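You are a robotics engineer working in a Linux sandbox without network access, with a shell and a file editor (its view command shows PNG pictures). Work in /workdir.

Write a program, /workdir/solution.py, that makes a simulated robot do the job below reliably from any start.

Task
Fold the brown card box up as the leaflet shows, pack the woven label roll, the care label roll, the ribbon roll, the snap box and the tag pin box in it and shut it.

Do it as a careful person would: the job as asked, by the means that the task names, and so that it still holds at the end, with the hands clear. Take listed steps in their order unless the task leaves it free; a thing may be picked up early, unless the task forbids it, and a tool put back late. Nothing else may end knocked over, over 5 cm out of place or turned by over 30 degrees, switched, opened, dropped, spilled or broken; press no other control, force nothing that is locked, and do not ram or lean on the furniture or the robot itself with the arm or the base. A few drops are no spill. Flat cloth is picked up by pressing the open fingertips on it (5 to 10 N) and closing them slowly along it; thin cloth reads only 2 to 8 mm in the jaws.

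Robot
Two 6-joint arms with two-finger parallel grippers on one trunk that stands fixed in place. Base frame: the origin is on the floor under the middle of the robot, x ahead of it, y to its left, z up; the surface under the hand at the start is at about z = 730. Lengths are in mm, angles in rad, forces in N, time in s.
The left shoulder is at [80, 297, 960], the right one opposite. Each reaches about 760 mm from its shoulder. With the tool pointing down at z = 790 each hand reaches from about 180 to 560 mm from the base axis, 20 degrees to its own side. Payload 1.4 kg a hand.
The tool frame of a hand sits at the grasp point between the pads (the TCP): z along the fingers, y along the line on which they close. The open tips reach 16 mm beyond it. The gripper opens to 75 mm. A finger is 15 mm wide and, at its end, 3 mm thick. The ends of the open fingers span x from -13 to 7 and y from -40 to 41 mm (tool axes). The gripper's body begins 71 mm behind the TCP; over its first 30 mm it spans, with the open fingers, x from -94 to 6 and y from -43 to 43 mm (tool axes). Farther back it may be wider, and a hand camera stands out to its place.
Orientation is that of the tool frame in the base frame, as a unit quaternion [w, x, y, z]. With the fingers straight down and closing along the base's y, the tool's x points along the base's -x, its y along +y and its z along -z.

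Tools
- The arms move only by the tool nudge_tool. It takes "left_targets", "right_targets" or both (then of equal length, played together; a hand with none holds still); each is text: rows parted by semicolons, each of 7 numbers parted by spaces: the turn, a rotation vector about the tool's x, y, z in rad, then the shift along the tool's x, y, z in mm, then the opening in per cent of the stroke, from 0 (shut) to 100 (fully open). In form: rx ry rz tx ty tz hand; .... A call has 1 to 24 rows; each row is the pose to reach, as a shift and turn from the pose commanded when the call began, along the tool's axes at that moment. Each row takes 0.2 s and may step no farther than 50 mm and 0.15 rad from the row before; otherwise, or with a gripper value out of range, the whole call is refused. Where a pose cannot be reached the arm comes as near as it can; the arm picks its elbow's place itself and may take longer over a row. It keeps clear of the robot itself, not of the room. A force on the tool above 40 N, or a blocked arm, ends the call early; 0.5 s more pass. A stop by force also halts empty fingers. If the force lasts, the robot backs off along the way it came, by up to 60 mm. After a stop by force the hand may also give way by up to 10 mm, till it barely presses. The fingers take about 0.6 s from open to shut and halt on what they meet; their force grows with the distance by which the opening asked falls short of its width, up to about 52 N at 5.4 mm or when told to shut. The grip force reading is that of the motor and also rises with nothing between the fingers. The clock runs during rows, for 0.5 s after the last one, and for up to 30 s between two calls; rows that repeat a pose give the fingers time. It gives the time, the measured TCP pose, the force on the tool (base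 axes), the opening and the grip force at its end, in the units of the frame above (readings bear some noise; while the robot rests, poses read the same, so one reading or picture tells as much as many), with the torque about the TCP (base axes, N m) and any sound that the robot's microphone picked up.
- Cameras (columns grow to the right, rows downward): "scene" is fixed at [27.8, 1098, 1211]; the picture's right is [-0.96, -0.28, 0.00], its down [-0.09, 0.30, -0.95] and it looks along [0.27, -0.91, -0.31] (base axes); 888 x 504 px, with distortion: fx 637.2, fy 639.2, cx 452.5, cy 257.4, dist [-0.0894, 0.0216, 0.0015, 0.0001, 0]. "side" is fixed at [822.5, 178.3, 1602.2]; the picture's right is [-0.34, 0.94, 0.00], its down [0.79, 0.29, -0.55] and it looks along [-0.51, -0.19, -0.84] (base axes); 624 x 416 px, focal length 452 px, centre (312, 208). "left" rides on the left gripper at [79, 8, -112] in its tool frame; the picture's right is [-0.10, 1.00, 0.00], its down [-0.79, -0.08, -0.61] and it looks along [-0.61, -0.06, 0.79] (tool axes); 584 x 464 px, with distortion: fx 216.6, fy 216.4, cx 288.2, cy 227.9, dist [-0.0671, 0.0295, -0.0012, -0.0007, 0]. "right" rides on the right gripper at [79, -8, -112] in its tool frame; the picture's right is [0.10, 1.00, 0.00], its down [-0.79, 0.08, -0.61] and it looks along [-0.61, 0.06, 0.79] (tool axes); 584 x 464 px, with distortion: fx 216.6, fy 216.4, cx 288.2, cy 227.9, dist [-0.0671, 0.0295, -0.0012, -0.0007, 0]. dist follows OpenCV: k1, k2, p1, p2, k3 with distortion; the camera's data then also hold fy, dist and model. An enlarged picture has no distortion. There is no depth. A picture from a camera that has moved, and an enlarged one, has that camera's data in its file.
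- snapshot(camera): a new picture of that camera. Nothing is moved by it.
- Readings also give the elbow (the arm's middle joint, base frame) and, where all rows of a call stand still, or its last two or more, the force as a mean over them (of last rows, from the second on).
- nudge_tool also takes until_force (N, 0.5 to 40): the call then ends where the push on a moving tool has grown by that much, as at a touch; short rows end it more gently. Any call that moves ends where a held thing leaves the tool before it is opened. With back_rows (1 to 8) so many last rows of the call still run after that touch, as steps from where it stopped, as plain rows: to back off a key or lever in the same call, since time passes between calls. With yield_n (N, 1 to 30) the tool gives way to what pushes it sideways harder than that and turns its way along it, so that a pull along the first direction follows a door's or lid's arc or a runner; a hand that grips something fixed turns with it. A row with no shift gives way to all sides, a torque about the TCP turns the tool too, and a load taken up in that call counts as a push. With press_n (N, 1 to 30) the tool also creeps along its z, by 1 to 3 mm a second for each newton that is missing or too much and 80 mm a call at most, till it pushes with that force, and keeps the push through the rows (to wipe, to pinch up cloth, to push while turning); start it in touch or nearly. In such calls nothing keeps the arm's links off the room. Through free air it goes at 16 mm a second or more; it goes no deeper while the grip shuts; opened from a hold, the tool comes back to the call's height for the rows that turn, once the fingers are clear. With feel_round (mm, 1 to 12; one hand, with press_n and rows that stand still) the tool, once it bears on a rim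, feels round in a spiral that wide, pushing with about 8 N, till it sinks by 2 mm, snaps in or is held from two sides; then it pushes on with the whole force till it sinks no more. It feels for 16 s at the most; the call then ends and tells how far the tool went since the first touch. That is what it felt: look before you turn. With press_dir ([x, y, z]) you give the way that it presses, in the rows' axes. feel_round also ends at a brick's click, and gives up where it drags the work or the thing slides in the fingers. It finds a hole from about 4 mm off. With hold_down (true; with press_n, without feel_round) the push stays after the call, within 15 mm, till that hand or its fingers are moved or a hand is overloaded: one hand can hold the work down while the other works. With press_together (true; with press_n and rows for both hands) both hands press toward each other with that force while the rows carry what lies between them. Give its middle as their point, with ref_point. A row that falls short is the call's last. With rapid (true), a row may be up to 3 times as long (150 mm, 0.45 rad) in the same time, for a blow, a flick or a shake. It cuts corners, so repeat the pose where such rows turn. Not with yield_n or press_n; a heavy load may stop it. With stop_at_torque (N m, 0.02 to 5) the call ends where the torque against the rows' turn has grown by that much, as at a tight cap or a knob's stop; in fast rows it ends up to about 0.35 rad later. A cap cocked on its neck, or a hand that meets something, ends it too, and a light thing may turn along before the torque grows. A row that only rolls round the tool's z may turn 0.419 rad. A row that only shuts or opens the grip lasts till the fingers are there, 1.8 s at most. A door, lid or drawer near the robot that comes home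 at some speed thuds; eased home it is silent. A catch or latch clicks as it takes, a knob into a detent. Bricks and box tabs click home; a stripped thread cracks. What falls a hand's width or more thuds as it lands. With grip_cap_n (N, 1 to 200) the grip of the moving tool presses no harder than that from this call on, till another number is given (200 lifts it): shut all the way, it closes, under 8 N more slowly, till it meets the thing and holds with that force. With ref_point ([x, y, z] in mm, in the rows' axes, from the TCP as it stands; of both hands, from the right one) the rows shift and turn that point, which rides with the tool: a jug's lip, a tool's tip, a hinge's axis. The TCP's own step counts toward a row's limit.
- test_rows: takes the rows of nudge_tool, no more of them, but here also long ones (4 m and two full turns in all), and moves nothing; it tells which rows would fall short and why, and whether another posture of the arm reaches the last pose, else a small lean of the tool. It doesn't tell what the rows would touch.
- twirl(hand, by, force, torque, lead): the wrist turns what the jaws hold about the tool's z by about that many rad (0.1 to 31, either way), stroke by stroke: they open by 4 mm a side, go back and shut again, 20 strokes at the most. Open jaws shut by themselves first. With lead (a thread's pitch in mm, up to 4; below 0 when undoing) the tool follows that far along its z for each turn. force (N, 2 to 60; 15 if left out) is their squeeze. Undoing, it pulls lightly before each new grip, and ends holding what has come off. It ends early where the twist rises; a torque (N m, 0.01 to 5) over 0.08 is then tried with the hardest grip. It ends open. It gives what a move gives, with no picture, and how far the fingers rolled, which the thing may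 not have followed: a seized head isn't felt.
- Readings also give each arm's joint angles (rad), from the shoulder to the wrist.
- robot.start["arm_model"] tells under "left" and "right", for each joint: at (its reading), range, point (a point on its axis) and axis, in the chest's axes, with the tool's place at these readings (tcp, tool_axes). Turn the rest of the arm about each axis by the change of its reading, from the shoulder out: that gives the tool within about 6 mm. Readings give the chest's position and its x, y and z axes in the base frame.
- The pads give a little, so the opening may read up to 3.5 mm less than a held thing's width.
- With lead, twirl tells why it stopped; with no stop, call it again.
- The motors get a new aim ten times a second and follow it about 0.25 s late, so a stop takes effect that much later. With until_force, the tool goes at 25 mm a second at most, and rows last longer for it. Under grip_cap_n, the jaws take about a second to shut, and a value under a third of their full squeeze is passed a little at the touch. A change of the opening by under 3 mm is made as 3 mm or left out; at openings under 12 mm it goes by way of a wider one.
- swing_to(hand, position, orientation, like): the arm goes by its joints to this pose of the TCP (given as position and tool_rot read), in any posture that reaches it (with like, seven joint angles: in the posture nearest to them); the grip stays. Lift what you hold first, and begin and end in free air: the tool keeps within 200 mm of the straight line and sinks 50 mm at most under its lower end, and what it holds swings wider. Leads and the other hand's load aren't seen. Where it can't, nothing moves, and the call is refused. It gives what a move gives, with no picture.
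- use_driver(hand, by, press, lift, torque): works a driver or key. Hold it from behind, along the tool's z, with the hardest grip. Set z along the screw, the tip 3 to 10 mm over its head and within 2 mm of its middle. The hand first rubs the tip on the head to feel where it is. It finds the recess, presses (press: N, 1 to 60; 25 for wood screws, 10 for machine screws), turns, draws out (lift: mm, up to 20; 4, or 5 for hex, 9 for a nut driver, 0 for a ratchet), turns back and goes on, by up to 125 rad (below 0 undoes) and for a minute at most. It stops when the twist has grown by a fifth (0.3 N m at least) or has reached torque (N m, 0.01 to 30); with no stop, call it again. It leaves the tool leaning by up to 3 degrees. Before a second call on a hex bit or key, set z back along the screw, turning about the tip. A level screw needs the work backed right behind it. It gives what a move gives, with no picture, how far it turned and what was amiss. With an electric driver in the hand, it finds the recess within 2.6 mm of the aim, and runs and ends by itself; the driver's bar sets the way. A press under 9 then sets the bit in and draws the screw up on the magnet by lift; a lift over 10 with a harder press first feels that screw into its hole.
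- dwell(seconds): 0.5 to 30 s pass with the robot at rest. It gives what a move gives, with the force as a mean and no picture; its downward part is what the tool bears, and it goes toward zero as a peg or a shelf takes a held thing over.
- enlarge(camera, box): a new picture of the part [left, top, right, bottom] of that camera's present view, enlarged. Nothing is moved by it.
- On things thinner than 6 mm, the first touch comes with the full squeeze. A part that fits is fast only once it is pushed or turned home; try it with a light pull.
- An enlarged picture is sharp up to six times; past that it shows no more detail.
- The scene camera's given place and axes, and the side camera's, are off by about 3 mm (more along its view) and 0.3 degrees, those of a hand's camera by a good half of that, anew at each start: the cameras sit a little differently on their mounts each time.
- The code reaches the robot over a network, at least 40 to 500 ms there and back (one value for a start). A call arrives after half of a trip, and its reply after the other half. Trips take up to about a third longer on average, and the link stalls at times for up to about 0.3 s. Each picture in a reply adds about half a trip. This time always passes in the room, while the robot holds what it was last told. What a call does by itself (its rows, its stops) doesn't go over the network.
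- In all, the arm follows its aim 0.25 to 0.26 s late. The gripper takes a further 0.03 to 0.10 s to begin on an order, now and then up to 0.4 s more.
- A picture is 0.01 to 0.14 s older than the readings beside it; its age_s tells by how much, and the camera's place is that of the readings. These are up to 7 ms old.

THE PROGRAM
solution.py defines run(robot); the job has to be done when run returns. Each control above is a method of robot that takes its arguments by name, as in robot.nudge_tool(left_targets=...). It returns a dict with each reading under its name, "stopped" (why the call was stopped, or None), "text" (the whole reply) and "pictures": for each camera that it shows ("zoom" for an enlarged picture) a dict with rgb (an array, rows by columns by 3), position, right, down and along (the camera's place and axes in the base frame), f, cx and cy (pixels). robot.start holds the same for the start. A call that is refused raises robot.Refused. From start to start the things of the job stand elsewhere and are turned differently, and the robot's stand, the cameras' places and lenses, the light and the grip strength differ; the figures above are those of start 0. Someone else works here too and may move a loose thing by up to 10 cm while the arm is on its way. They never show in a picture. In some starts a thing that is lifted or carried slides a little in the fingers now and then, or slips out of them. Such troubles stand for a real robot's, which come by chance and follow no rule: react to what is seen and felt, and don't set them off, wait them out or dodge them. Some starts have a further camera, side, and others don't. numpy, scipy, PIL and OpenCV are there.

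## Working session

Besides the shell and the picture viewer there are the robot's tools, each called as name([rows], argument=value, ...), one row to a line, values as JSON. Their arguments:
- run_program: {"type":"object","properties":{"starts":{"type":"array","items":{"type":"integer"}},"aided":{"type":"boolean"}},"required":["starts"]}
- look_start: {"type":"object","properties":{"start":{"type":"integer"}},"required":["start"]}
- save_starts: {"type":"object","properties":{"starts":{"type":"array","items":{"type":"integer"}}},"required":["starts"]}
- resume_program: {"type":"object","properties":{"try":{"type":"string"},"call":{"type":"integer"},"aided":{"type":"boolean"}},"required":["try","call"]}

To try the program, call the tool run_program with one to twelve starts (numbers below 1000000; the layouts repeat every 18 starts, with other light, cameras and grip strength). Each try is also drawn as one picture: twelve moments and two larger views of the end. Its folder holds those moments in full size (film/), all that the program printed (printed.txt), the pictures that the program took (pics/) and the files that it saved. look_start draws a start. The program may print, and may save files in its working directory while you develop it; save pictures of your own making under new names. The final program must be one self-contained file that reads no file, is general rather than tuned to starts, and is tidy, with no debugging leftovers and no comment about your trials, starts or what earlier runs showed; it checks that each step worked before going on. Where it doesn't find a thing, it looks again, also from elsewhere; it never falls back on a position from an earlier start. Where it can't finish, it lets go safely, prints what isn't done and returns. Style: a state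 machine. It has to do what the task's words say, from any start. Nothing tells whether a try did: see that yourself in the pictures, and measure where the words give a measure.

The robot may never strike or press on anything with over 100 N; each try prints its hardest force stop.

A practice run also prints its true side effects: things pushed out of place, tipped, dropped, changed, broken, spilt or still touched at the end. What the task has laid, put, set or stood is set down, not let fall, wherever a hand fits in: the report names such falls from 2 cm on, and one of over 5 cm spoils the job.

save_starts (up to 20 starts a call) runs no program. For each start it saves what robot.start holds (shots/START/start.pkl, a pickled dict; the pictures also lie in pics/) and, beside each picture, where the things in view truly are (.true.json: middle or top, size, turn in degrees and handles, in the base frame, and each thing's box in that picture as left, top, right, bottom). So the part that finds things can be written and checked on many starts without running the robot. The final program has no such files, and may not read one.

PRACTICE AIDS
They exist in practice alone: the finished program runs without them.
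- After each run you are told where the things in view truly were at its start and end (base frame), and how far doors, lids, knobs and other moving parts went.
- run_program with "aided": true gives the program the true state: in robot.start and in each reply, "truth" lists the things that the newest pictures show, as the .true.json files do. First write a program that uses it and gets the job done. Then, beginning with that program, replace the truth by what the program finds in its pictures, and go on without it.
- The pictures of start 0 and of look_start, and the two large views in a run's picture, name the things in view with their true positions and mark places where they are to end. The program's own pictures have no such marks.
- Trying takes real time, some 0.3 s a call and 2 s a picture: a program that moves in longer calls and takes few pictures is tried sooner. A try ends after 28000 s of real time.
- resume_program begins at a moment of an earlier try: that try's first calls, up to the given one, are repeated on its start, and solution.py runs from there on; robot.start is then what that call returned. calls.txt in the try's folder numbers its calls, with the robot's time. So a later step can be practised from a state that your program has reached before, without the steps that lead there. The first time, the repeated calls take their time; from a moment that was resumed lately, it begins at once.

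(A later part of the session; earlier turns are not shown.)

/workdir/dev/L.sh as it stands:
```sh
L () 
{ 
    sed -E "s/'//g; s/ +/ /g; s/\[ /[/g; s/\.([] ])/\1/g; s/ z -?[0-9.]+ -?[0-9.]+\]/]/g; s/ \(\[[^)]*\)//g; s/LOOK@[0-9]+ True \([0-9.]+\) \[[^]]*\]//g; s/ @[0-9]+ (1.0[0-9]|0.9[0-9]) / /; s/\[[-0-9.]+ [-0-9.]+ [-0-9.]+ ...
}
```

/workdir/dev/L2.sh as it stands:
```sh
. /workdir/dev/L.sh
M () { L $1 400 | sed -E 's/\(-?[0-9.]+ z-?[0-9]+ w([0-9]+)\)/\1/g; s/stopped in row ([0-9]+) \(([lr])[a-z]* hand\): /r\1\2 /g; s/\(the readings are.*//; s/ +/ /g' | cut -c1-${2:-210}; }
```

```bash
cd /workdir && cat dev/dry.py | cut -c1-220; sed -n '/^class Belief/,$p' src/2_pictures.py | grep -n -E "^    def |^class |^def " 
```

```text
"""python3 dev/dry.py N...: kinematic dry run of dev/prog.py with perfect sight"""
import sys,pickle,json,glob,traceback,time
exec(compile(open('/workdir/dev/prog.py').read(),'/workdir/dev/prog.py','exec'));exec(open('/workdir/dev/hooks.py').read())
def things(n):
    return{t['name']:t for f in sorted(glob.glob(f'/workdir/shots/{n}/pics/*.true.json')) for t in json.load(open(f))['things']}
class Fake:
    class Refused(Exception): pass
    def __init__(s,n):
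        s.start=pickle.load(open(f'/workdir/shots/{n}/start.pkl','rb'));s.things=things(n);s.rows=s.calls=s.pics=0
        s.items={k:frame(rot_z(np.radians(t['yaw'])),[*t['centre'][:2],TABLE]) for k,t in s.things.items() if k in ITEMS}
def call(s,name,**a):
    f=s.robot;f.calls+=1;r=dict(s.reply,stopped=None,text='')
    for h in HANDS:
        if h+'_targets' in a: f.rows+=a[h+'_targets'].count(';')/(1+(OTHER[h]+'_targets' in a))+1
        q=s.wanted[h].q;T=forward(h,q);w=s.wanted[h].width
        r.update({h+'_position':T[:3,3],h+'_tool_rot':np.roll(Rotation.from_matrix(T[:3,:3]).as_quat(),1),h+'_joint angles':np.insert(q,2,0),h+'_gripper_width':w or 58})
    if a.get('grip_cap_n')==11: s.clicks=2
    s.reply=r;return r
Rig.call=call
class P:
    joints=None;camera='scene';reported=frame(p=[400,0,1000])
def snapshot(s,c): s.robot.pics+=1;return P
Rig.snapshot=snapshot
Belief.fit=lambda *a,**k:1
Belief.locate=lambda s,*a:(np.r_[F.things['brown card box']['centre'][:2],np.radians(F.things['brown card box']['yaw'])],1)
Cell.measure=lambda *a:True
is_held=lambda *a:True
def spot_items(cell,p,names,*a): return{n:(1.3,F.items[n]) for n in names}
around(None,'set_down',lambda r,cell,*a:F.items.update(cell.places()))
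def fresh(n):
    global F;F=Fake(n);return Job(F)
if __name__=='__main__':
    for n in map(int,sys.argv[1:]):
        t=time.time();j=fresh(n)
        try: j.run()
        except GiveUp as e: flush();print('GIVEUP',e)
        except Exception: flush();print(''.join(traceback.format_exc().splitlines(True)[-8:]))
        flush();print(f'== {n}: calls {F.calls} rows {F.rows:.0f} pics {F.pics} cpu {time.time()-t:.0f} edge {j.cell.near_edge:.0f}')
1:class Belief:
3:    def __init__(self,start):
14:    def forget(self): self.mean=np.zeros(len(self.prior));self.cov=np.diag(self.prior**2)
15:    def expect(self,block,value,spread):
17:    def loosen(self,block,spread):
19:    def part(self,block,x=None): return (self.mean if x is None else x)[self.index[block]]
20:    def angle(self,name): return self.part(name)[0]
21:    def angles(self,x=None): return dict(zip(CREASES,self.part('creases',x)))
22:    def box(self,x=None): return box_frame(self.part('box',x))
23:    def crease(self,name,changes=()):
28:    def standing(self,changes=(),skip=()):
33:    def stand(self,x=None):
35:    def joint_error(self,hand,q,x=None):
38:    def true_pose(self,hand,q,x=None,slack=0):
40:    def motor_angles(self,hand,T):
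43:    def picture(self,camera,shot):
49:    def camera(self,picture,x=None):
54:    def view(self,picture,x=None):
58:    def linearise(self,picture,x,panels,points,normals):
73:    def fit(self,pictures,reaches=(20,13,8,5,4,3),least=0.55,start=None):
95:    def align(self,picture):
103:    def scan(self,pictures,creases):
125:    def locate(self,pictures,turn=np.pi):
```

```bash
cd /workdir/dev && sed -i "s/^Belief.fit=lambda \*a,\*\*k:1/Belief.fit=Belief.align=lambda *a,**k:1/; s/if a.get('grip_cap_n')==11: s.clicks=2/if a.get('grip_cap_n')==55: s.clicks=2/; s/def snapshot(s,c): s.robot.pics+=1;return P/def snapshot(s,c): s.robot.pics+=1;p=P();p.camera=c;return p/" dry.py && (timeout 550 python3 dry.py 4 > /tmp/d4.txt 2>&1 & timeout 550 python3 dry.py 11 > /tmp/d11.txt 2>&1; wait); for f in /tmp/d4.txt /tmp/d11.txt; do grep -E "roll_front|seat|lid |==|GIVE|Error" $f | cut -c1-160; done
```

```text
> roll_front L s25 (0,0,1,0) R s21 ([376 -35 746 z 0.0 0.6],11.1) gap28
> seat_front L s25 (25,0,1)
> lid False R s25 (30,0,-1,0) L s25 (0,0,-1,0) gap116
> lid True R s25 (0,0,-1,0) L s20 (0,0,-1,0) gap66
== 4: calls 450 rows 2864 pics 117 cpu 34 edge 259
> roll_front R s25 (15,0,-1,0) L s16 ([374 33 747 z 0.2 -0.5],7.3) gap36
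> seat_front R s25 (0,0,1)
> lid False L s25 (-30,0,1,0) R s25 (-20,0,1,0) gap116
> lid True L s25 (0,0,1,0) R s20 (0,0,1,0) gap66
== 11: calls 463 rows 2982 pics 119 cpu 37 edge 223
```

run_program(starts=[4,9,11,12], aided=true)

```text
start 4: the program ran to its end; ended at 1204 s after 640 calls; force stops 1, the hardest at 40 N; side effects: none; picture: runs/103_start4/film.png
truly, at the start (base frame, mm): brown card box middle [379.0, 28.0, 731.0], turned 177.0 degrees; woven label roll middle [491.0, -284.0, 739.0], turned 12.0 degrees; brown card box inside top [379.0, 26.0, 733.0], turned 177.0 degrees; care label roll middle [602.0, -163.0, 740.0], turned -83.0 degrees; ribbon roll middle [576.0, 24.0, 738.0], turned -171.0 degrees; snap box middle [693.0, 242.0, 740.0], turned 122.0 degrees; tag pin box middle [600.0, 123.0, 740.0], turned -125.0 degrees; brown card box wall top middle [384.0, 143.0, 731.0], turned to -0.0 degrees (shut 90.0, open 0.0); brown card box inner wall middle [386.0, 168.0, 731.0], turned to 0.0 degrees (shut 90.0, open 0.0); brown card box front wall middle [383.0, 117.0, 731.0], turned to -0.0 degrees (shut 90.0, open 0.0); brown card box right front ear middle [264.0, 125.0, 731.0], turned to -0.0 degrees (shut 90.0, open 0.0); brown card box left front ear middle [502.0, 114.0, 731.0], turned to -0.0 degrees (shut 90.0, open 0.0); brown card box right side middle [260.0, 33.0, 731.0], turned to 0.0 degrees (shut 90.0, open 0.0); brown card box left side middle [498.0, 22.0, 731.0], turned to 0.0 degrees (shut 90.0, open 0.0); brown card box back wall middle [375.0, -62.0, 731.0], turned to -0.0 degrees (shut 90.0, open 0.0); brown card box right back ear middle [256.0, -56.0, 731.0], turned to 0.0 degrees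 (shut 90.0, open 0.0)
truly, at the end (base frame, mm): brown card box middle [381.0, 30.0, 731.0], turned -179.0 degrees; woven label roll middle [326.0, 3.0, 742.0], turned 58.0 degrees; brown card box inside top [381.0, 28.0, 733.0], turned -179.0 degrees; care label roll middle [378.0, -1.0, 743.0], turned -68.0 degrees; ribbon roll middle [437.0, 0.0, 741.0], turned 113.0 degrees; snap box middle [338.0, 56.0, 743.0], turned 1.0 degrees; tag pin box middle [414.0, 59.0, 743.0], turned -178.0 degrees; small square tray middle [370.0, 410.0, 741.0], turned -90.0 degrees; spare label bundle middle [335.0, 522.0, 742.0], turned -84.0 degrees; thread reel middle [415.0, 520.0, 757.0], turned 90.0 degrees; brown card box wall top middle [380.0, 93.0, 777.0], turned to 87.2 degrees (shut 90.0, open 0.0); brown card box right front ear middle [312.0, 92.0, 754.0], turned to 89.6 degrees (shut 90.0, open 0.0); brown card box front wall middle [380.0, 96.0, 754.0], turned to 89.4 degrees (shut 90.0, open 0.0); brown card box inner wall middle [380.0, 89.0, 755.0], turned to 92.1 degrees (shut 90.0, open 0.0); brown card box lid flap middle [380.0, 85.0, 752.0], turned to 83.6 degrees (shut 90.0, open 0.0); brown card box left front ear middle [448.0, 94.0, 754.0], turned to 89.6 degrees (shut 90.0, open 0.0)
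truly, parts that move: brown card box wall top turns from 90 (shut) to 0 (open) degrees: -0 at the start, -0.1 to 98.6 on the way, 87.2 at the end; brown card box inner wall turns from 90 (shut) to 0 (open) degrees: 0 at the start, 0 to 111.3 on the way, 92.1 at the end; brown card box front wall turns from 90 (shut) to 0 (open) degrees: -0 at the start, -0.2 to 90.7 on the way, 89.4 at the end; brown card box right front ear turns from 90 (shut) to 0 (open) degrees: -0 at the start, -78.9 to 158.4 on the way, 89.6 at the end; brown card box left front ear turns from 90 (shut) to 0 (open) degrees: -0 at the start, -31.3 to 166.2 on the way, 89.6 at the end; brown card box right side turns from 90 (shut) to 0 (open) degrees: 0 at the start, 0 to 161.3 on the way, 90.6 at the end; brown card box left side turns from 90 (shut) to 0 (open) degrees: 0 at the start, 0 to 150.3 on the way, 90.5 at the end; brown card box back wall turns from 90 (shut) to 0 (open) degrees: -0 at the start, -1.2 to 90.7 on the way, 87.4 at the end

start 9: the program ran to its end; ended at 394 s after 214 calls; force stops 0; side effects: none; picture: runs/103_start9/film.png
truly, at the start (base frame, mm): brown card box middle [417.0, 162.0, 731.0], turned 155.0 degrees; woven label roll middle [667.0, -96.0, 739.0], turned -137.0 degrees; brown card box inside top [416.0, 160.0, 733.0], turned 155.0 degrees; care label roll middle [659.0, 0.0, 740.0], turned 82.0 degrees; ribbon roll middle [518.0, -154.0, 738.0], turned 57.0 degrees; snap box middle [638.0, 89.0, 740.0], turned 14.0 degrees; tag pin box middle [667.0, 269.0, 740.0], turned 68.0 degrees; brown card box lid flap middle [309.0, -67.0, 731.0], turned to 0.0 degrees (shut 90.0, open 0.0); brown card box lid middle [343.0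, 5.0, 731.0], turned to -0.0 degrees (shut 90.0, open 0.0); brown card box right lid wing middle [244.0, 49.0, 731.0], turned to 0.0 degrees (shut 90.0, open 0.0); brown card box right side middle [309.0, 212.0, 731.0], turned to 0.0 degrees (shut 90.0, open 0.0); brown card box right front ear middle [348.0, 295.0, 731.0], turned to -0.0 degrees (shut 90.0, open 0.0); brown card box back wall middle [379.0, 81.0, 731.0], turned to -0.0 degrees (shut 90.0, open 0.0); brown card box right back ear middle [272.0, 132.0, 731.0], turned to 0.0 degrees (shut 90.0, open 0.0); brown card box left lid wing middle [440.0, -44.0, 731.0], turned to 0.0 degrees (shut 90.0, open 0.0); brown card box front wall middle [455.0, 242.0, 731.0], turned to -0.0 degrees (shut 90.0, open 0.0)
truly, at the end (base frame, mm): brown card box middle [383.0, 40.0, 731.0], turned 178.0 degrees; woven label roll middle [667.0, -96.0, 739.0], turned -137.0 degrees; brown card box inside top [383.0, 39.0, 733.0], turned 178.0 degrees; care label roll middle [659.0, 0.0, 740.0], turned 82.0 degrees; ribbon roll middle [470.0, -307.0, 738.0], turned -33.0 degrees; snap box middle [638.0, 89.0, 740.0], turned 14.0 degrees; tag pin box middle [667.0, 269.0, 740.0], turned 68.0 degrees; brown card box lid flap middle [377.0, -212.0, 732.0], turned to 0.2 degrees (shut 90.0, open 0.0); brown card box inner wall middle [387.0, 181.0, 732.0], turned to 0.4 degrees (shut 90.0, open 0.0); small square tray middle [370.0, 510.0, 741.0], turned -90.0 degrees; brown card box right front ear middle [267.0, 135.0, 733.0], turned to 0.0 degrees (shut 90.0, open 0.0); brown card box wall top middle [386.0, 156.0, 732.0], turned to -0.2 degrees (shut 90.0, open 0.0); brown card box right lid wing middle [270.0, -133.0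, 732.0], turned to 0.3 degrees (shut 90.0, open 0.0); brown card box lid middle [379.0, -133.0, 732.0], turned to -0.3 degrees (shut 90.0, open 0.0); brown card box front wall middle [386.0, 130.0, 732.0], turned to 0.1 degrees (shut 90.0, open 0.0); brown card box left lid wing middle [487.0, -138.0, 732.0], turned to 0.3 degrees (shut 90.0, open 0.0)
truly, parts that move: brown card box lid flap turns from 90 (shut) to 0 (open) degrees: 0 at the start, 0 to 0.3 on the way, 0.2 at the end; brown card box lid turns from 90 (shut) to 0 (open) degrees: -0 at the start, -0.3 to -0 on the way, -0.3 at the end; brown card box right lid wing turns from 90 (shut) to 0 (open) degrees: 0 at the start, 0 to 0.3 on the way, 0.3 at the end; brown card box right side turns from 90 (shut) to 0 (open) degrees: 0 at the start, 0 to 17.9 on the way, 2.8 at the end; brown card box right front ear turns from 90 (shut) to 0 (open) degrees: -0 at the start, -0 to 0.1 on the way, 0 at the end; brown card box back wall turns from 90 (shut) to 0 (open) degrees: -0 at the start, -0 to 1.6 on the way, 0.2 at the end; brown card box right back ear turns from 90 (shut) to 0 (open) degrees: 0 at the start, 0 to 0.9 on the way, 0.9 at the end; brown card box left lid wing turns from 90 (shut) to 0 (open) degrees: 0 at the start, 0 to 0.4 on the way, 0.3 at the end

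start 11: the program ran to its end; ended at 1578 s after 1024 calls; force stops 0; side effects: none; picture: runs/103_start11/film.png
truly, at the start (base frame, mm): brown card box middle [371.0, 11.0, 731.0], turned -30.0 degrees; woven label roll middle [589.0, -211.0, 739.0], turned 108.0 degrees; brown card box inside top [372.0, 13.0, 733.0], turned -30.0 degrees; care label roll middle [623.0, -112.0, 740.0], turned -11.0 degrees; ribbon roll middle [588.0, 33.0, 738.0], turned -110.0 degrees; snap box middle [656.0, 255.0, 740.0], turned 94.0 degrees; tag pin box middle [681.0, 131.0, 740.0], turned -29.0 degrees; brown card box inner wall middle [301.0, -110.0, 731.0], turned to 0.0 degrees (shut 90.0, open 0.0); brown card box wall top middle [314.0, -88.0, 731.0], turned to -0.0 degrees (shut 90.0, open 0.0); brown card box front wall middle [327.0, -66.0, 731.0], turned to -0.0 degrees (shut 90.0, open 0.0); brown card box right front ear middle [429.0, -128.0, 731.0], turned to -0.0 degrees (shut 90.0, open 0.0); brown card box left back ear middle [312.0, 148.0, 731.0], turned to 0.0 degrees (shut 90.0, open 0.0); brown card box left front ear middle [222.0, -9.0, 731.0], turned to -0.0 degrees (shut 90.0, open 0.0); brown card box left lid wing middle [365.0, 218.0, 731.0], turned to 0.0 degrees (shut 90.0, open 0.0); brown card box left side middle [268.0, 71.0, 731.0], turned to 0.0 degrees (shut 90.0, open 0.0); brown card box back wall middle [416.0, 89.0, 731.0], turned to -0.0 degrees (shut 90.0, open 0.0)
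truly, at the end (base frame, mm): brown card box middle [381.0, -35.0, 731.0], turned -7.0 degrees; woven label roll middle [383.0, -9.0, 742.0], turned 133.0 degrees; brown card box inside top [381.0, -33.0, 733.0], turned -7.0 degrees; care label roll middle [435.0, -20.0, 743.0], turned -3.0 degrees; ribbon roll middle [595.0, 175.0, 738.0], turned -80.0 degrees; snap box middle [656.0, 255.0, 740.0], turned 94.0 degrees; tag pin box middle [681.0, 131.0, 740.0], turned -29.0 degrees; brown card box lid flap middle [404.0, 147.0, 860.0], turned to 74.9 degrees (shut 90.0, open 0.0); small square tray middle [320.0, 410.0, 741.0], turned -90.0 degrees; brown card box left lid wing middle [309.0, 112.0, 817.0], turned to 96.7 degrees (shut 90.0, open 0.0); brown card box lid middle [399.0, 110.0, 803.0], turned to 0.6 degrees (shut 90.0, open 0.0); thread reel middle [365.0, 520.0, 757.0], turned 90.0 degrees; spare label bundle middle [285.0, 522.0, 742.0], turned -84.0 degrees; brown card box wall top middle [373.0, -98.0, 777.0], turned to 87.6 degrees (shut 90.0, open 0.0); brown card box left front ear middle [305.0, -89.0, 754.0], turned to 89.6 degrees (shut 90.0, open 0.0); brown card box front wall middle [372.0, -101.0, 754.0], turned to 89.3 degrees (shut 90.0, open 0.0)
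truly, parts that move: brown card box inner wall turns from 90 (shut) to 0 (open) degrees: 0 at the start, -0.4 to 103.8 on the way, 91.4 at the end; brown card box wall top turns from 90 (shut) to 0 (open) degrees: -0 at the start, -0.4 to 98.6 on the way, 87.6 at the end; brown card box front wall turns from 90 (shut) to 0 (open) degrees: -0 at the start, -0.1 to 90.7 on the way, 89.3 at the end; brown card box right front ear turns from 90 (shut) to 0 (open) degrees: -0 at the start, -26.7 to 154.5 on the way, 89.6 at the end; brown card box left back ear turns from 90 (shut) to 0 (open) degrees: 0 at the start, -78 to 171.5 on the way, 91.6 at the end; brown card box left front ear turns from 90 (shut) to 0 (open) degrees: -0 at the start, -78.1 to 162.9 on the way, 89.6 at the end; brown card box left lid wing turns from 90 (shut) to 0 (open) degrees: 0 at the start, 0 to 172 on the way, 96.7 at the end; brown card box left side turns from 90 (shut) to 0 (open) degrees: 0 at the start, 0 to 160.8 on the way, 89.6 at the end

start 12: the program ran to its end; ended at 1408 s after 785 calls; force stops 1, the hardest at 40 N; side effects: none; picture: runs/103_start12/film.png
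truly, at the start (base frame, mm): brown card box middle [439.0, -25.0, 731.0], turned -158.0 degrees; woven label roll middle [709.0, -210.0, 739.0], turned -125.0 degrees; brown card box inside top [440.0, -27.0, 733.0], turned -158.0 degrees; care label roll middle [714.0, -290.0, 740.0], turned -98.0 degrees; ribbon roll middle [704.0, -82.0, 738.0], turned 87.0 degrees; snap box middle [688.0, 78.0, 740.0], turned -137.0 degrees; tag pin box middle [585.0, 214.0, 740.0], turned 155.0 degrees; brown card box right lid wing middle [403.0, -229.0, 731.0], turned to 0.0 degrees (shut 90.0, open 0.0); brown card box right back ear middle [361.0, -152.0, 731.0], turned to 0.0 degrees (shut 90.0, open 0.0); brown card box lid middle [503.0, -186.0, 731.0], turned to -0.0 degrees (shut 90.0, open 0.0); brown card box back wall middle [472.0, -108.0, 731.0], turned to -0.0 degrees (shut 90.0, open 0.0); brown card box right side middle [328.0, -70.0, 731.0], turned to 0.0 degrees (shut 90.0, open 0.0); brown card box lid flap middle [533.0, -260.0, 731.0], turned to 0.0 degrees (shut 90.0, open 0.0); brown card box inner wall middle [387.0, 105.0, 731.0], turned to 0.0 degrees (shut 90.0, open 0.0); brown card box wall top middle [396.0, 82.0, 731.0], turned to -0.0 degrees (shut 90.0, open 0.0); brown card box right front ear middle [294.0, 16.0, 731.0], turned to -0.0 degrees (shut 90.0, open 0.0)
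truly, at the end (base frame, mm): brown card box middle [385.0, 27.0, 731.0], turned -179.0 degrees; woven label roll middle [384.0, -1.0, 742.0], turned -107.0 degrees; brown card box inside top [386.0, 25.0, 733.0], turned -179.0 degrees; care label roll middle [446.0, -5.0, 743.0], turned -126.0 degrees; ribbon roll middle [332.0, -5.0, 741.0], turned 29.0 degrees; snap box middle [347.0, 54.0, 743.0], turned -178.0 degrees; tag pin box middle [420.0, 52.0, 743.0], turned -179.0 degrees; small square tray middle [420.0, 360.0, 741.0], turned -90.0 degrees; spare label bundle middle [385.0, 472.0, 742.0], turned -84.0 degrees; thread reel middle [465.0, 470.0, 757.0], turned 90.0 degrees; brown card box wall top middle [384.0, 90.0, 777.0], turned to 83.9 degrees (shut 90.0, open 0.0); brown card box right front ear middle [316.0, 89.0, 754.0], turned to 89.6 degrees (shut 90.0, open 0.0); brown card box front wall middle [384.0, 94.0, 754.0], turned to 89.4 degrees (shut 90.0, open 0.0); brown card box inner wall middle [384.0, 87.0, 755.0], turned to 95.2 degrees (shut 90.0, open 0.0); brown card box lid flap middle [384.0, 82.0, 752.0], turned to 83.9 degrees (shut 90.0, open 0.0); brown card box left front ear middle [452.0, 92.0, 754.0], turned to 89.6 degrees (shut 90.0, open 0.0)
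truly, parts that move: brown card box right lid wing turns from 90 (shut) to 0 (open) degrees: 0 at the start, 0 to 172 on the way, 90 at the end; brown card box right back ear turns from 90 (shut) to 0 (open) degrees: 0 at the start, -28.7 to 172 on the way, 89.9 at the end; brown card box lid turns from 90 (shut) to 0 (open) degrees: -0 at the start, -4 to 95.6 on the way, 95.6 at the end; brown card box back wall turns from 90 (shut) to 0 (open) degrees: -0 at the start, -1.1 to 90.6 on the way, 87.4 at the end; brown card box right side turns from 90 (shut) to 0 (open) degrees: 0 at the start, 0 to 149.8 on the way, 88.8 at the end; brown card box lid flap turns from 90 (shut) to 0 (open) degrees: 0 at the start, 0 to 122.3 on the way, 83.9 at the end; brown card box inner wall turns from 90 (shut) to 0 (open) degrees: 0 at the start, -0.6 to 108.7 on the way, 95.2 at the end; brown card box wall top turns from 90 (shut) to 0 (open) degrees: -0 at the start, -0.2 to 97.5 on the way, 83.9 at the end
```

```bash
cd /workdir && . dev/L2.sh; F(){ M runs/$1 ${2:-190} | grep -v -E "^(> (pick_up|set_down|search)|hold)"; }; F 103_start9 | cut -c1-170| head -24; echo; F 103_start11 | tail -42 | cut -c1-150
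```

```text
 [0] s1.00 l1.00 r0.95 l0.99 r1.00 l1.02 l1.00 l0.99 r0.99 r1.01 r1.00
[33]hold ribbon roll spot (right,0,1.57) s14
[49]> slide_box L s25 ((0,-140),left,0,0,9) R s25 ((0,200),right,0,0.25,9) gap32 396,35,181 
> prise right side R s22 (0,0,1,0) 75 75 74 74 49 = False 396,35,180 rs=2 rfe=0/0 rbe=-0/0
[77]> prise right side R s22 (-25,0,1,0) 75 75 68 60 59 74 67 67 43 = True
[92]> bend right side 170 R s25 (25,-0.15,1,0.2) L s17 gap42 392,34,182 rs=4 rfe=2/0 rbe=1/0
[107]> prise right side L s16 (0,0,-1,0) 75 75 72 72 41 = False 390,35,182 rs=5 rfe=1/0 rbe=1/0
[122]> bend right side 170 L s25 (-25,0.15,-1,0.2) R s16 gap42 391,36,181 rs=4 rfe=0/0 rbe=0/0
[137]> prise right side R s18 (-48,0,1,0) 74 74 71 71 52 = False 391,35,180 rs=4 rfe=1/0 rbe=0/0
[152]> prise right side R s19 (-48,0,1,0) 75 75 72 72 48 = False 390,36,180 rs=4 rfe=1/0 rbe=-0/0
[167]> prise right side R s17 (25,0,1,0) 74 74 70 70 46 = False 389,36,181 rs=2 rfe=2/0 rbe=2/0
[182]> prise right side R s16 (-25,0,1,0) 75 75 72 72 52 = False 388,36,181 rs=6 rfe=0/0 rbe=-1/0
[197]> bend right side 170 L s25 (-25,0.15,-1,0.2) R s18 gap38 390,40,179 [7.3 0.4 1 ] rs=3 rfe=1/0 rbe=2/1
[212]Not done: could not fold the right side (state sides) The box is not shut Still to pack: woven label roll, care label roll, ribbon roll, snap box, tag pin box.

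[677]> search = (care label roll)
pack: the care label roll was not found
> withdraw 379,-30,-6 
[702]> search = (care label roll)
pack: the care label roll was not found
> withdraw 379,-30,-6 
[727]> search = (care label roll)
pack: the care label roll was not found
> withdraw 379,-30,-6 
[752]> search = (care label roll)
pack: the care label roll was not found
> withdraw 379,-30,-6 
[777]> search = (care label roll)
pack: the care label roll was not found
> withdraw 379,-30,-6 
[802]> search = (care label roll)
pack: the care label roll was not found
> withdraw 379,-30,-6 
[827]> search = (care label roll)
pack: the care label roll was not found
> withdraw 379,-30,-6 
[852]> search = (care label roll)
pack: the care label roll was not found
> withdraw 379,-30,-6 
[877]> search = (care label roll)
pack: the care label roll was not found
> withdraw 379,-30,-6 
[902]> search = (care label roll)
pack: the care label roll was not found
> withdraw 379,-30,-6 
[927]> search = (care label roll)
pack: the care label roll was not found
> withdraw 379,-30,-6 
[952]> search = (care label roll)
pack: the care label roll was not found
> withdraw 379,-30,-6 
[977]> search = (care label roll)
pack: the care label roll was not found
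> withdraw 379,-30,-6 
[1002]> search = (care label roll)
pack: the care label roll was not found
Not done: could not get past pack (state pack) The box is not shut Still to pack: care label roll, ribbon roll, snap box, tag pin box.
```

```bash
cd /workdir && . dev/L2.sh; F(){ M runs/$1 ${2:-190} | grep -v -E "^(> (pick_up|set_down|search)|hold)"; }; M runs/103_start11 170 | head -62 | grep -v -E "^(> (pick_up|search)|hold)" | cut -c1-160; echo;  F 103_start4 | cut -c1-150; echo; F 103_start12 | cut -c1-150
```

```text
 [0] s1.00 l0.99 r1.00 l0.98 r1.01 l1.00 l0.99 l0.97 r1.00 r1.00 r0.99
[33]> slide_box R s25 ((0,-140),right,0,0,9) L s25 ((0,200),left,0,0,9) gap104 388,-23,-11 
> slide_box R s25 ((0,-140),right,0,0,9) L s25 ((0,200),left,0,0,9) gap177 396,-24,-7 
> prise left side R s25 (0,0,1,0) 75 75 63 63 61 74 60 59 58 = True
[71]> bend left side 170 L s25 (-25,0,-1,0.2) R s21 gap31 398,-21,-8 ls=87/87 lfe=-39/-39 lbe=-39/-39
[88]> slide_box R s25 ((0,-140),right,0,0,9) L s25 ((0,200),left,0,0,9) gap143 375,-41,-5 
> prise right side R s24 (-48,0,-1,0) 75 75 66 66 64 74 66 66 64 = True
[114]> bend right side 170 R s21 (-25,0.3,-1,0.2) L s25 gap36 377,-40,-8 rs=8/5 rfe=2/1 rbe=2/1
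[129]> prise right side R s25 (-48,0.07,-1,0) 74 74 62 60 58 74 62 56 53 = True
[144]> bend right side 170 R s25 (-25,0.15,-1,0.12) L s19 gap38 @160 0.89 372,-46,-12 rs=85/84 rfe=-9/-12 rbe=-11/-12
[160]> fold_ear left back ear 161 L s25 (R,0,26.1) R s25 gap61 368,-48,-12 ls=83 lfe=-39 lbe=93/92
[175]> fold_ear right back ear 161 L s25 (R,0.4,20.2) R s25 gap46 370,-47,-12 rs=76/76 rfe=-12/-12 rbe=87/88
[190]> fold_ear left front ear 158 R s-5 (R,0,21.2) L s25 gap36 368,-47,-12 ls=81 lfe=87/88 lbe=93/92
[204]> fold_ear right front ear 158 R s22 (R,0.4,14.1) L s25 gap84 @219 FAIL 0.38 370,-47,-12 rs=34/69 rfe=70/84 rbe=21/88 @223 FAIL 0.48 369,-45,-12 rs=110/69 
ears: the box was not recognised
> withdraw 370,-47,-12 rs=69/69 rfe=84/84 rbe=87/88
[228]> set_panel right side 95 R s25 (0,-0.5,1,0) 370,-42,-11 rs=85/85
[238]> set_panel left side 95 R s25 (0,0.25,-1,0) 368,-44,-11 ls=89
[248]> slide_box R s25 ((0,-140),right,0,0,9) L s25 ((0,200),left,0,0,9) gap129 375,-12,-4 
> lift_front False R s25 (0,0,-1,0) L s25 gap48
> lift_front True R s25 (0,0,-1,0) L s13 gap31 376,-10,-4 front=30/33 top=31/31 inner=4/-0
[285]> roll_front R s25 (0,0,-1,0) L s10 gap26 STOP@294 r2r the held @299 heard: click, click
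> seat_front R s25 (0,0,1) 376,-10,-4 rs=90 rfe=90/90 front=89/89 top=88/89 inner=91/90
[315]hold ribbon roll spot (left,31,5.76) s14
> set_down way n8 zmax34 s25 to [589 187 730]
> tow_box R s25 (0,0,1,0) 396,-108,-15 
> prise left wing L s25 (0,0,-1,0) 75 75 58 58 55 75 56 56 55 = True
[359]> bend left wing 170 L s25 (-26,0.15,1,0.2) R s18 gap46 BLOCK [-2 -6 -7 -14 0 2] [0 -1 -0 -1 -0 0] STOP@366 r17l the arm w
cover: stopped: r17l the arm was blocked (hand on something outside); the commanded pose is now the measured one
> withdraw 392,-109,-16 lw=11/9
[375]> prise left wing L s25 (-26,0,-1,0) 75 74 55 54 52 74 53 53 51 = True
[390]> bend left wing 170 L s20 (-26,0,1,0.2) R s18 gap37 BLOCK [-2 -5 -6 -15 0 2] [-0 -0 1 -2 -2 0] STOP@397 r17l the arm w
cover: stopped: r17l the arm was blocked (hand on something outside); the commanded pose is now the measured one
> withdraw 389,-104,-16 lw=14/13
[406]> prise left wing L s25 (-13,0,-1,0) 74 74 53 52 50 74 50 48 46 = True
[421]> bend left wing 170 L s25 (-26,0.15,1,0.12) R s16 gap44 386,-104,-16 lw=97/97
[439]> tow_box R s25 (0,0,1,0) 383,-94,3 
> prise right wing L s25 (0,0,1,0) 75 75 59 59 58 74 58 58 57 = True
[467]> bend right wing 170 L s13 (26,-0.3,-1,0.2) R s22 gap27 388,-91,5 rw=97/97
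[488]> prise flap L s25 (0,0,1,0) 75 74 61 59 55 75 54 52 48 = True
[503]> bend flap 125 L s25 (-55,0,1,0.2) R s12 gap27 386,-89,5 flap=74/75
[520]> tow_box R s25 (0,0,1,0) 378,-29,-4 
> lift_back L s21 (right wing,-15,-1) R s25 gap33 380,-31,-6 back=16 lid=-0/-1 rw=93/91
[545]> lid False L s25 (30,0,1,0) R s25 (-40,0,1,0) gap122 @558 0.86 379,-31,-6 back=42 lid=0/1
[558]hold woven label roll slot (right,24,0.262) s14
> set_down None way n15 zmax62 s25 to [381 -6 733] wlr [0 26] 380,-30,-6 
[580]hold care label roll slot (right,31,0.262) s14
> set_down None way n11 zmax61 s20 to [438 -12 733] clr [56 24] 380,-30,-6 MISS@602 clr MISS@602 clr
[602]> search = (care label roll)
pack: the care label roll was not found
> withdraw 379,-30,-6 
[627]> search = (care label roll)
pack: the care label roll was not found
> withdraw 379,-30,-6 
[652]> search = (care label roll)
pack: the care label roll was not found
> withdraw 379,-30,-6 
[677]> search = (care label roll)

 [0] s0.92 l1.00 r0.98 l0.99 r1.01 l1.01 l0.97 l1.00 r1.01 r1.00 r1.02
[33]hold ribbon roll spot (left,31,5.76) s14
clear: the ribbon roll has moved
> withdraw 377,26,177 
[44]> slide_box L s25 ((0,-140),left,0,0,9) R s25 ((0,200),right,0,0,9) gap183 403,23,182 
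> prise right side L s25 (0,0,-1,0) 75 75 70 64 63 75 64 61 60 = True
[71]> bend right side 170 R s25 (25,-0.15,1,0.2) L s17 gap33 402,19,184 rs=89/89 rfe=-40/-41 rbe=-41/-41
[88]> slide_box L s25 ((0,-140),left,0,0,9) R s25 ((0,200),right,0,0,9) gap148 374,42,185 
> prise left side L s25 (48,0,1,0) 75 75 66 64 62 75 63 63 62 = True
[114]> bend left side 170 L s16 (25,-0.15,1,0.12) R s25 gap37 372,47,189 ls=87/86 lfe=-15/-15 lbe=-15/-15
[131]> fold_ear left back ear 161 R s25 (R,0.4,22.4) L s25 gap33 372,47,189 ls=75/74 lfe=-15/-15 lbe=86/85
[146]> fold_ear right back ear 161 R s25 (R,0,26.5) L s25 gap37 372,49,189 rs=84 rfe=-40 rbe=94/94
[160]> fold_ear left back ear 161 R s25 (R,0.4,13) L s25 gap38 374,49,189 ls=75/75 lfe=-15/-15 lbe=95/94
[175]> fold_ear left front ear 158 L s19 (R,0.4,11.6) R s25 gap43 STOP@180 r2l the force 
ears: stopped: r2l the force on the tool passed its limit at 40 N 
> withdraw 374,47,188 ls=75/75 lfe=-15/-15 lbe=95/94
[189]> fold_ear left front ear 158 L s22 (R,0,15.8) R s25 gap85 374,48,188 ls=74/74 lfe=90/90 lbe=95/94
[203]> fold_ear right front ear 158 L s-1 (R,0.8,19.3) R s25 gap53 354,33,196 rs=90 rfe=56/54 rbe=93/94
[218]> slide_box L s25 ((0,-140),left,0,0,9) R s25 ((0,200),right,0,0,9) gap163 369,45,187 
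> fold_ear right front ear 158 L s25 (R,0,18) R s25 gap131 368,43,188 rs=87 rfe=87/87 rbe=95/94
[245]> set_panel left side 95 L s25 (0,0.5,-1,0) 372,36,187 ls=87/87
[255]> slide_box L s25 ((0,-140),left,0,0,9) R s25 ((0,200),right,0,0,9) gap145 373,12,184 
> lift_front False L s25 (0,0,1,0) R s25 gap46
> lift_front True L s25 (0,0,1,0) R s18 gap31 373,11,184 front=45/46 top=2/1 inner=2/1
[290]> roll_front L s25 (0,0,1,0) R s14 gap25 @305 heard: click, click
> seat_front L s25 (0,0,1) 374,12,184 rs=91 front=88/89 top=88/89 inner=91/90
[319]> tow_box L s25 (0,0,-1,0) 397,108,195 
> prise right wing R s25 (0,0,1,0) 75 74 62 62 61 75 62 62 60 = True
[347]> bend right wing 170 R s25 (26,-0.15,-1,0.2) L s12 gap72 391,104,197 rw=98/97
[366]> tow_box L s25 (0,0,-1,0) 381,94,177 ls=91
> prise left wing R s25 (0,0,-1,0) 75 75 57 56 55 75 55 55 54 = True
[394]> bend left wing 170 R s25 (-26,0.15,-1,0.2) L s4 gap28 393,84,174 lw=97/97
[416]> prise flap R s25 (0,0,-1,0) 75 75 59 58 57 75 58 58 56 = True
[431]> bend flap 125 R s25 (55,-0.15,-1,0.2) L s9 gap34 389,79,175 flap=58/55
[446]> tow_box L s25 (0,0,-1,0) 384,27,184 lw=97/91
> lift_back R s25 (right wing,-15,-1) L s25 gap26 385,27,184 back=19 lid=-1/-0 rw=91/90 lw=97/91
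[471]> lid False R s25 (0,0,-1,0) L s25 (0,0,-1,0) gap115 383,26,184 back=42 lid=-0/0 lw=97/91
[484]hold woven label roll slot (right,0,0) s13
[507]hold care label roll slot (right,24,0.262) s14
[530]hold ribbon roll slot (right,42,0.524) s2
[552]hold snap box slot (left,42,4.71) s-10
[568]hold snap box slot (left,24,4.71) s14
[590]hold tag pin box slot (left,24,4.71) s13
[612]> lid True R s25 (0,0,-1,0) L s19 (0,0,-1,0) gap61 [633] 379,27,180 rbe=95/89 back=86/87 lid=94/96 lw=96 flap=93/84
DONE 640 1203.6

 [0] s1.00 l0.97 r1.01 l0.91 r1.00 l0.77 l0.80 l0.76 r1.01 r0.99 r0.99 [25] s1.00 l0.96 r0.99 l1.00 r0.99 l0.99 l0.99 l0.96 r0.92 r0.99 r0.99
[58]> slide_box L s25 ((0,-140),left,0,0,9) R s25 ((0,200),right,0.25,0,9) gap129 441,25,-172 
> prise right side R s25 (0,0,1,0) 75 75 60 60 59 75 59 58 57 = True
[84]> bend right side 170 R s25 (25,-0.15,1,0.2) L s24 gap34 437,20,-169 rs=11 rfe=3/1 rbe=-2/0
[99]> slide_box L s25 ((0,-140),left,0,0,9) R s25 ((0,200),right,0,0,9) gap183 441,27,-173 
> prise right side R s25 (25,0,1,0) 74 74 63 62 61 75 60 60 59 = True
[125]> bend right side 170 R s25 (25,-0.15,1,0.12) L s25 gap27 435,23,-172 rs=85/84 rfe=-14/-14 rbe=-15/-14
[142]> slide_box L s25 ((0,-140),left,0,0,9) R s25 ((0,200),right,0,0,9) gap152 STOP@148 r4l the force 
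sides: stopped: r4l the force on the tool passed its limit at 40 N 
> withdraw 425,30,-173 
[157]> slide_box L s25 ((0,-140),left,0,0,9) R s25 ((0,200),right,0,0,9) gap161 373,46,-173 
> prise left side L s25 (48,0,1,0) 74 74 62 62 61 75 59 59 58 = True
[183]> bend left side 170 L s8 (25,-0.15,1,0.2) R s25 gap31 @200 0.87 367,52,-168 ls=81/81 lfe=-2/-6 lbe=-5/-6
[200]> slide_box L s25 ((0,-140),left,0,0.25,9) R s25 ((0,200),right,0,0,9) gap196 372,42,-174 
> bend left side 170 L s18 (25,0,1,0.12) R s25 gap30 @224 0.76 382,46,-175 ls=94/87 lfe=5/-13 lbe=-14/-14
[224]> fold_ear left back ear 161 R s25 (R,0.4,23.4) L s25 gap42 LOOK@227 True (0.579,0.772) @239 0.75 381,46,-175 ls=86/79 lfe=-1/-13 lbe=79/77
[239]> fold_ear left back ear 161 R s25 (R,0.8,14.7) L s25 gap32 374,45,-174 ls=76/76 lfe=-13/-13 lbe=88/88
[254]> fold_ear right back ear 161 R s25 (R,0.4,24.1) L s25 gap35 373,43,-174 rs=79 rfe=-14/-14 rbe=94/94
[267]> fold_ear left front ear 158 L s25 (R,0.4,11.6) R s25 gap45 375,43,-174 ls=72/72 lfe=93/95 lbe=88/88
[281]> fold_ear right front ear 158 L s25 (R,0.4,20.6) R s25 gap35 351,34,-166 rs=85 rfe=60/58 lfe=93/75 rbe=93/94
[295]> slide_box L s25 ((0,-140),left,0,0,9) R s25 ((0,200),right,0,0,9) gap166 367,44,-171 ls=73/76 lfe=93/75
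> fold_ear right front ear 158 L s24 (R,0,13.1) R s25 gap174 366,42,-172 rs=80 rfe=97/88 lfe=93/75 rbe=93/94
[323]> set_panel right side 95 L s23 (0,0,1,0) 366,45,-172 rs=85 rfe=97/88 lfe=93/75
[333]> set_panel left side 95 L s25 (25,0.25,-1,0) 367,39,-172 ls=87/88 rfe=97 lfe=93/76
[343]> slide_box L s25 ((0,-140),left,0,0,9) R s25 ((0,200),right,0,0,9) gap143 374,12,-176 rfe=97/88 lfe=93/76
> lift_front False L s25 (0,0,1,0) R s25 gap38
> lift_front True L s25 (0,0,1,0) R s20 gap36 376,13,-176 ls=84/83 rfe=97/88 lfe=93 front=45/46 top=4/5 inner=2/1
[378]> roll_front L s25 (-15,0,1,0) R s15 gap22 376,13,-176 rfe=97/88 front=49/52 top=79/54 inner=0/25
[401]> roll_front L s25 (-15,0,1,0) R s15 gap22 STOP@410 r3l the held t STOP@413 r3l the held t @416 heard: click, click
> seat_front L s25 (0,0.2,1) 378,16,-176 ls=90 front=88/89 top=88/85 inner=91/94
[432]> tow_box L s25 (0,0,-1,0) 394,105,-165 rs=89
> prise right wing R s25 (0,0,1,0) 75 74 58 57 56 75 57 56 55 = True
[460]> bend right wing 170 R s25 (26,0,-1,0.2) L s8 gap48 389,104,-165 rw=99/97
[479]> tow_box L s25 (0,0,-1,0) 383,94,-183 [-5.7 3.4 1 ]
> prise left wing R s25 (-13,0,-1,0) 74 74 60 60 58 75 60 59 58 = True
[507]> bend left wing 170 R s13 (-26,0.15,1,0.2) L s25 gap31 SHORT@519 3 395,87,-187 [-5.3 3.2 2 ] lw=98/98
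[529]> prise flap R s25 (-25,0,-1,0) 75 75 60 59 58 75 59 58 54 = True
[544]> bend flap 125 R s25 (55,-0.15,-1,0.2) L s17 gap30 381,90,-182 flap=39/41
[559]> bend flap 125 R s24 (55,-0.15,-1,0.12) L s6 gap24 380,92,-182 flap=60/63
[572]> tow_box L s25 (0,0,-1,0) 382,28,-176 
> lift_back R s25 (right wing,-15,-1) L s25 gap29 380,30,-178 back=17 lid=0/-1 rw=92/90
[597]> lid False R s25 (30,0,-1,0) L s25 (-20,0,-1,0) gap111 378,29,-178 back=43 lid=0/1
[610]hold woven label roll slot (right,42,0) s14
[633]hold care label roll slot (right,42,0) s6
[656]hold ribbon roll slot (right,47,0.262) s-8
[672]hold ribbon roll slot (right,24,0.524) s4
[695]hold snap box slot None s-99
[711]hold snap box slot (left,16,4.71) s14
[733]hold tag pin box slot (left,0,1.57) s14
[755]> lid True R s25 (0,0,-1,0) L s19 (0,0.3,-1,0) gap51 [778] 381,30,-177 back=86/87 lid=95/96 flap=93/84
DONE 785 1408.0
```

```bash
cd /workdir && grep -h "prise" runs/103_start9/printed.txt | cut -c1-260; grep -h "prise" runs/103_start4/printed.txt | head -2 | cut -c1-260; cat dev/itest.py | cut -c1-200; cat src/3_finding.py
```

```text
> prise right side R s22 (0,0,1,0) LOOK@65 True (0.966) [8.5 0.  0.6] (0.2 z-4 w75) (-0.8 z-5 w75) (-0.9 z-5 w74) (-0.8 z-5 w74) (0.1 z-5 w49) = False
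> prise right side R s22 (-25,0,1,0) LOOK@80 True (0.955) [ 8.9 -1.3  0.8] (0.0 z-3 w75) (0.4 z-2 w75) (0.6 z-3 w68) (0.7 z-3 w60) (-0.4 z-3 w59) (-0.9 z-4 w74) (-1.7 z-5 w67) (-1.7 z-5 w67) (0.4 z-5 w43) = True
> prise right side L s16 (0,0,-1,0) LOOK@110 True (1.01) [ 6.7 -2.9  0.5] (-0.2 z0 w75) (-0.6 z-1 w75) (-0.9 z-1 w72) (-0.7 z-1 w72) (-1.2 z-3 w41) = False
> prise right side R s18 (-48,0,1,0) LOOK@140 True (0.962) [8.2 0.2 0.6] (0.0 z-4 w74) (-1.4 z-5 w74) (-1.8 z-6 w71) (-1.9 z-6 w71) (-0.1 z-5 w52) = False
> prise right side R s19 (-48,0,1,0) LOOK@155 True (0.962) [ 7.7 -0.3  0.7] (-0.1 z-4 w75) (-1.5 z-5 w75) (-1.7 z-6 w72) (-1.6 z-6 w72) (-0.5 z-6 w48) = False
> prise right side R s17 (25,0,1,0) LOOK@170 True (1.03) [ 8.1 -1.3  0.8] (-0.1 z-3 w74) (-1.0 z-4 w74) (-1.5 z-5 w70) (-1.5 z-5 w70) (-0.7 z-5 w46) = False
> prise right side R s16 (-25,0,1,0) LOOK@185 True (0.971) [ 8.5 -1.2  1. ] (-0.0 z-4 w75) (-1.7 z-5 w75) (-2.1 z-6 w72) (-2.1 z-6 w72) (-0.7 z-5 w52) = False
> prise right side L s25 (0,0,-1,0) (-0.2 z-1 w75) (0.6 z0 w75) (0.5 z0 w70) (0.5 z-0 w64) (0.4 z1 w63) (0.7 z1 w75) (0.4 z0 w64) (0.5 z0 w61) (-0.1 z0 w60) = True
> prise left side L s25 (48,0,1,0) (-0.1 z0 w75) (0.3 z-0 w75) (-0.3 z-0 w66) (-0.3 z-0 w64) (-1.0 z-2 w62) (-0.0 z-1 w75) (-0.6 z-2 w63) (-0.3 z-0 w63) (-0.5 z-2 w62) = True
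"""itest.py glob name: find scores for an item where it is in the box"""
from mload import *
from multiprocessing import Pool
cv2.setNumThreads(1)
name=[n for n in ITEMS if n.startswith(sys.argv[2])][0]
def one(f):
    d=pickle.load(open(f,'rb'));t=d['truth'].get(name)
    if t is None or (t[2]-ITEMS[name].height/2>731.5)!=('out' not in sys.argv): return None
    d,c,P=load(f);p=P[0];cam=c.belief.camera(p);z=t[2]-ITEMS[name].height/2
    px,seen=p.plan_view(cam,t[:2]-45,(91,91),1,z+ITEMS[name].height)
    if not seen[20:70,20:70].all(): return None
    s,pl=find_item(name,p,cam,t[:3],(15,15),z);im=cv2.remap(p.rgb,*np.float32(px).transpose(2,0,1).copy(),cv2.INTER_LINEAR)[...,::-1].copy()
    cv2.putText(im,'%.2f'%s,(0,10),0,.4,(0,255,255));return f,s,im,None if pl is None else pl[:2,3]-t[:2]
if __name__=='__main__':
    R=[r for r in Pool(2).map(one,sorted(f for g in sys.argv[1].split(',') for f in glob.glob('/workdir/runs/'+g+'/i*.pkl'))) if r]
    print(len(R),'below',sum(r[1]<SURE for r in R),np.percentile([r[1] for r in R],[10,25,50,75]).round(2),'err90',np.percentile([np.hypot(*r[3]) for r in R if r[1]>=SURE],90).round(1))
    R=[r for r in R if r[1]<SURE];R=R[::len(R)//40+1];I=[r[2] for r in R]+[np.zeros((91,91,3),np.uint8)]*(-len(R)%10)
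    if I: cv2.imwrite('/workdir/v/m.png',np.vstack([np.hstack(I[i:i+10]) for i in range(0,len(I),10)]))
"§ Finding the items"
def colour_map(picture,colour):
    """How much each pixel looks like the body of an item of that colour."""
    red,yellow=picture.red,picture.yellow
    if colour=='red': return np.clip(red-np.abs(yellow),0,1.3)
    if colour=='blue': return ramp(-yellow,0.05,0.35)*ramp(-red,0.02,0.2)
    if colour=='green': return ramp(-red,0.05,0.35)*ramp(yellow,0.0,0.15)
    return picture.light if colour=='white' else -picture.light
def ring_mean(layer,inner,outer,sector=None):
    y,x=np.mgrid[-outer:outer+1,-outer:outer+1];ring=(np.hypot(x,y)>=inner)&(np.hypot(x,y)<=outer)
    if sector is not None: ring&=np.abs(wrap(np.arctan2(y,x)-sector*np.pi/3))<np.pi/6
    return cv2.filter2D(layer,-1,np.float32(ring/ring.sum()))
def roll_response(colour,layer,tint):
    """How well a roll is centred on each pixel of a plan view at 1 mm a pixel; 1 is a sure match."""
    sectors=range(6)
    if colour=='white':
        steps=np.sort([ring_mean(layer,17,21,s)-ring_mean(layer,25,29,s) for s in sectors],0)
        core=ring_mean(layer,8,10);groove=np.minimum(ring_mean(layer,0,4),ring_mean(layer,13,16))-core
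        rough=np.sqrt(np.maximum(ring_mean(layer**2,13,20)-ring_mean(layer,13,20)**2,0))
        plain=ramp(rough,0.16,0.08)*ramp(ring_mean(tint,12,20),0.25,0.15)
        return np.sqrt(np.maximum(steps[1]+steps[2],0)*np.maximum(groove+0.005,0)/0.015)*plain
    body=np.min([ring_mean(layer,12,19,s) for s in sectors],0);response=body-ring_mean(layer,0,8)
    if colour=='red': return response/0.35*ramp(body,0.35,0.6)
    own=ring_mean(tint,12,19)
    contrasts=[np.maximum(body-ring_mean(layer,27,31,s),2*(ring_mean(tint,27,31,s)-own)) for s in sectors]
    return response/0.6*ramp(np.sort(contrasts,0)[2],0.1,0.35)*ramp(own,0.6,0.4)
def match_carton(name,layer,slant):
    """Match a small box's label, rim and sides in a plan view. Returns the score, the pixel and the turn."""
    half=45;best=(0,None,0)
    def paint(corners):
        mask=np.zeros((2*half+1,)*2,np.uint8)
        return np.float32(cv2.fillConvexPoly(mask,cv2.convexHull(np.int32((corners[:,:2]+half)*8)),1,shift=3))
    for offsets in(np.arange(0,180,9),np.arange(-6,7,1.5)):
        for yaw in best[2]+np.radians(offsets):
            top,label=(item_outline(name,grow)@rot_z(yaw).T for grow in(0,-3.5))
            template=cv2.GaussianBlur(paint(np.r_[top,top+slant])-paint(label),(0,0),1.2)
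            _,peak,_,at=cv2.minMaxLoc(cv2.matchTemplate(layer,template,cv2.TM_CCOEFF_NORMED))
            if peak>best[0]: best=(peak,np.array(at)+half,yaw)
    return best[0]/0.6,best[1],best[2]
def find_item(name,picture,camera,middle,half,z):
    """Look for an item standing at height z within half (x, y) of middle. Returns a score and its place."""
    item=ITEMS[name];top=z+item.height;edge=36
    colour=np.float32(colour_map(picture,item.colour))
    def plan(middle,half):
        corner=np.round(middle[:2])-half
        return corner,*picture.plan_view(camera,corner,(2*half[1]+1,2*half[0]+1),1,top)
    corner,pixels,seen=plan(middle,np.array(half)+edge);layer=sample(colour,pixels)
    if item.is_round:
        tint=sample(np.float32(np.hypot(picture.red,picture.yellow)),pixels)
        response=roll_response(item.colour,layer,tint)*(ring_mean(np.float32(seen),0,24)>0.97)
        _,score,_,at=cv2.minMaxLoc(cv2.GaussianBlur(response,(0,0),1.5)[edge:-edge,edge:-edge])
        return score,frame(p=[*(corner+at+edge),z])
    _,amount,_,at=cv2.minMaxLoc(ring_mean(layer,0,34)[edge:-edge,edge:-edge])
    if amount<0.04: return 0,None
    middle=corner+at+edge;corner,pixels,seen=plan(middle,np.array([75,75]))
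    slant=(camera[:3,3]-[*middle,top])*item.height/(camera[2,3]-z)
    score,at,yaw=match_carton(name,sample(colour,pixels),slant)
    if at is None or not seen[at[1]-28:at[1]+29,at[0]-28:at[0]+29].all(): return 0,None
    return score,frame(rot_z(yaw),[*(corner+at),z])
```

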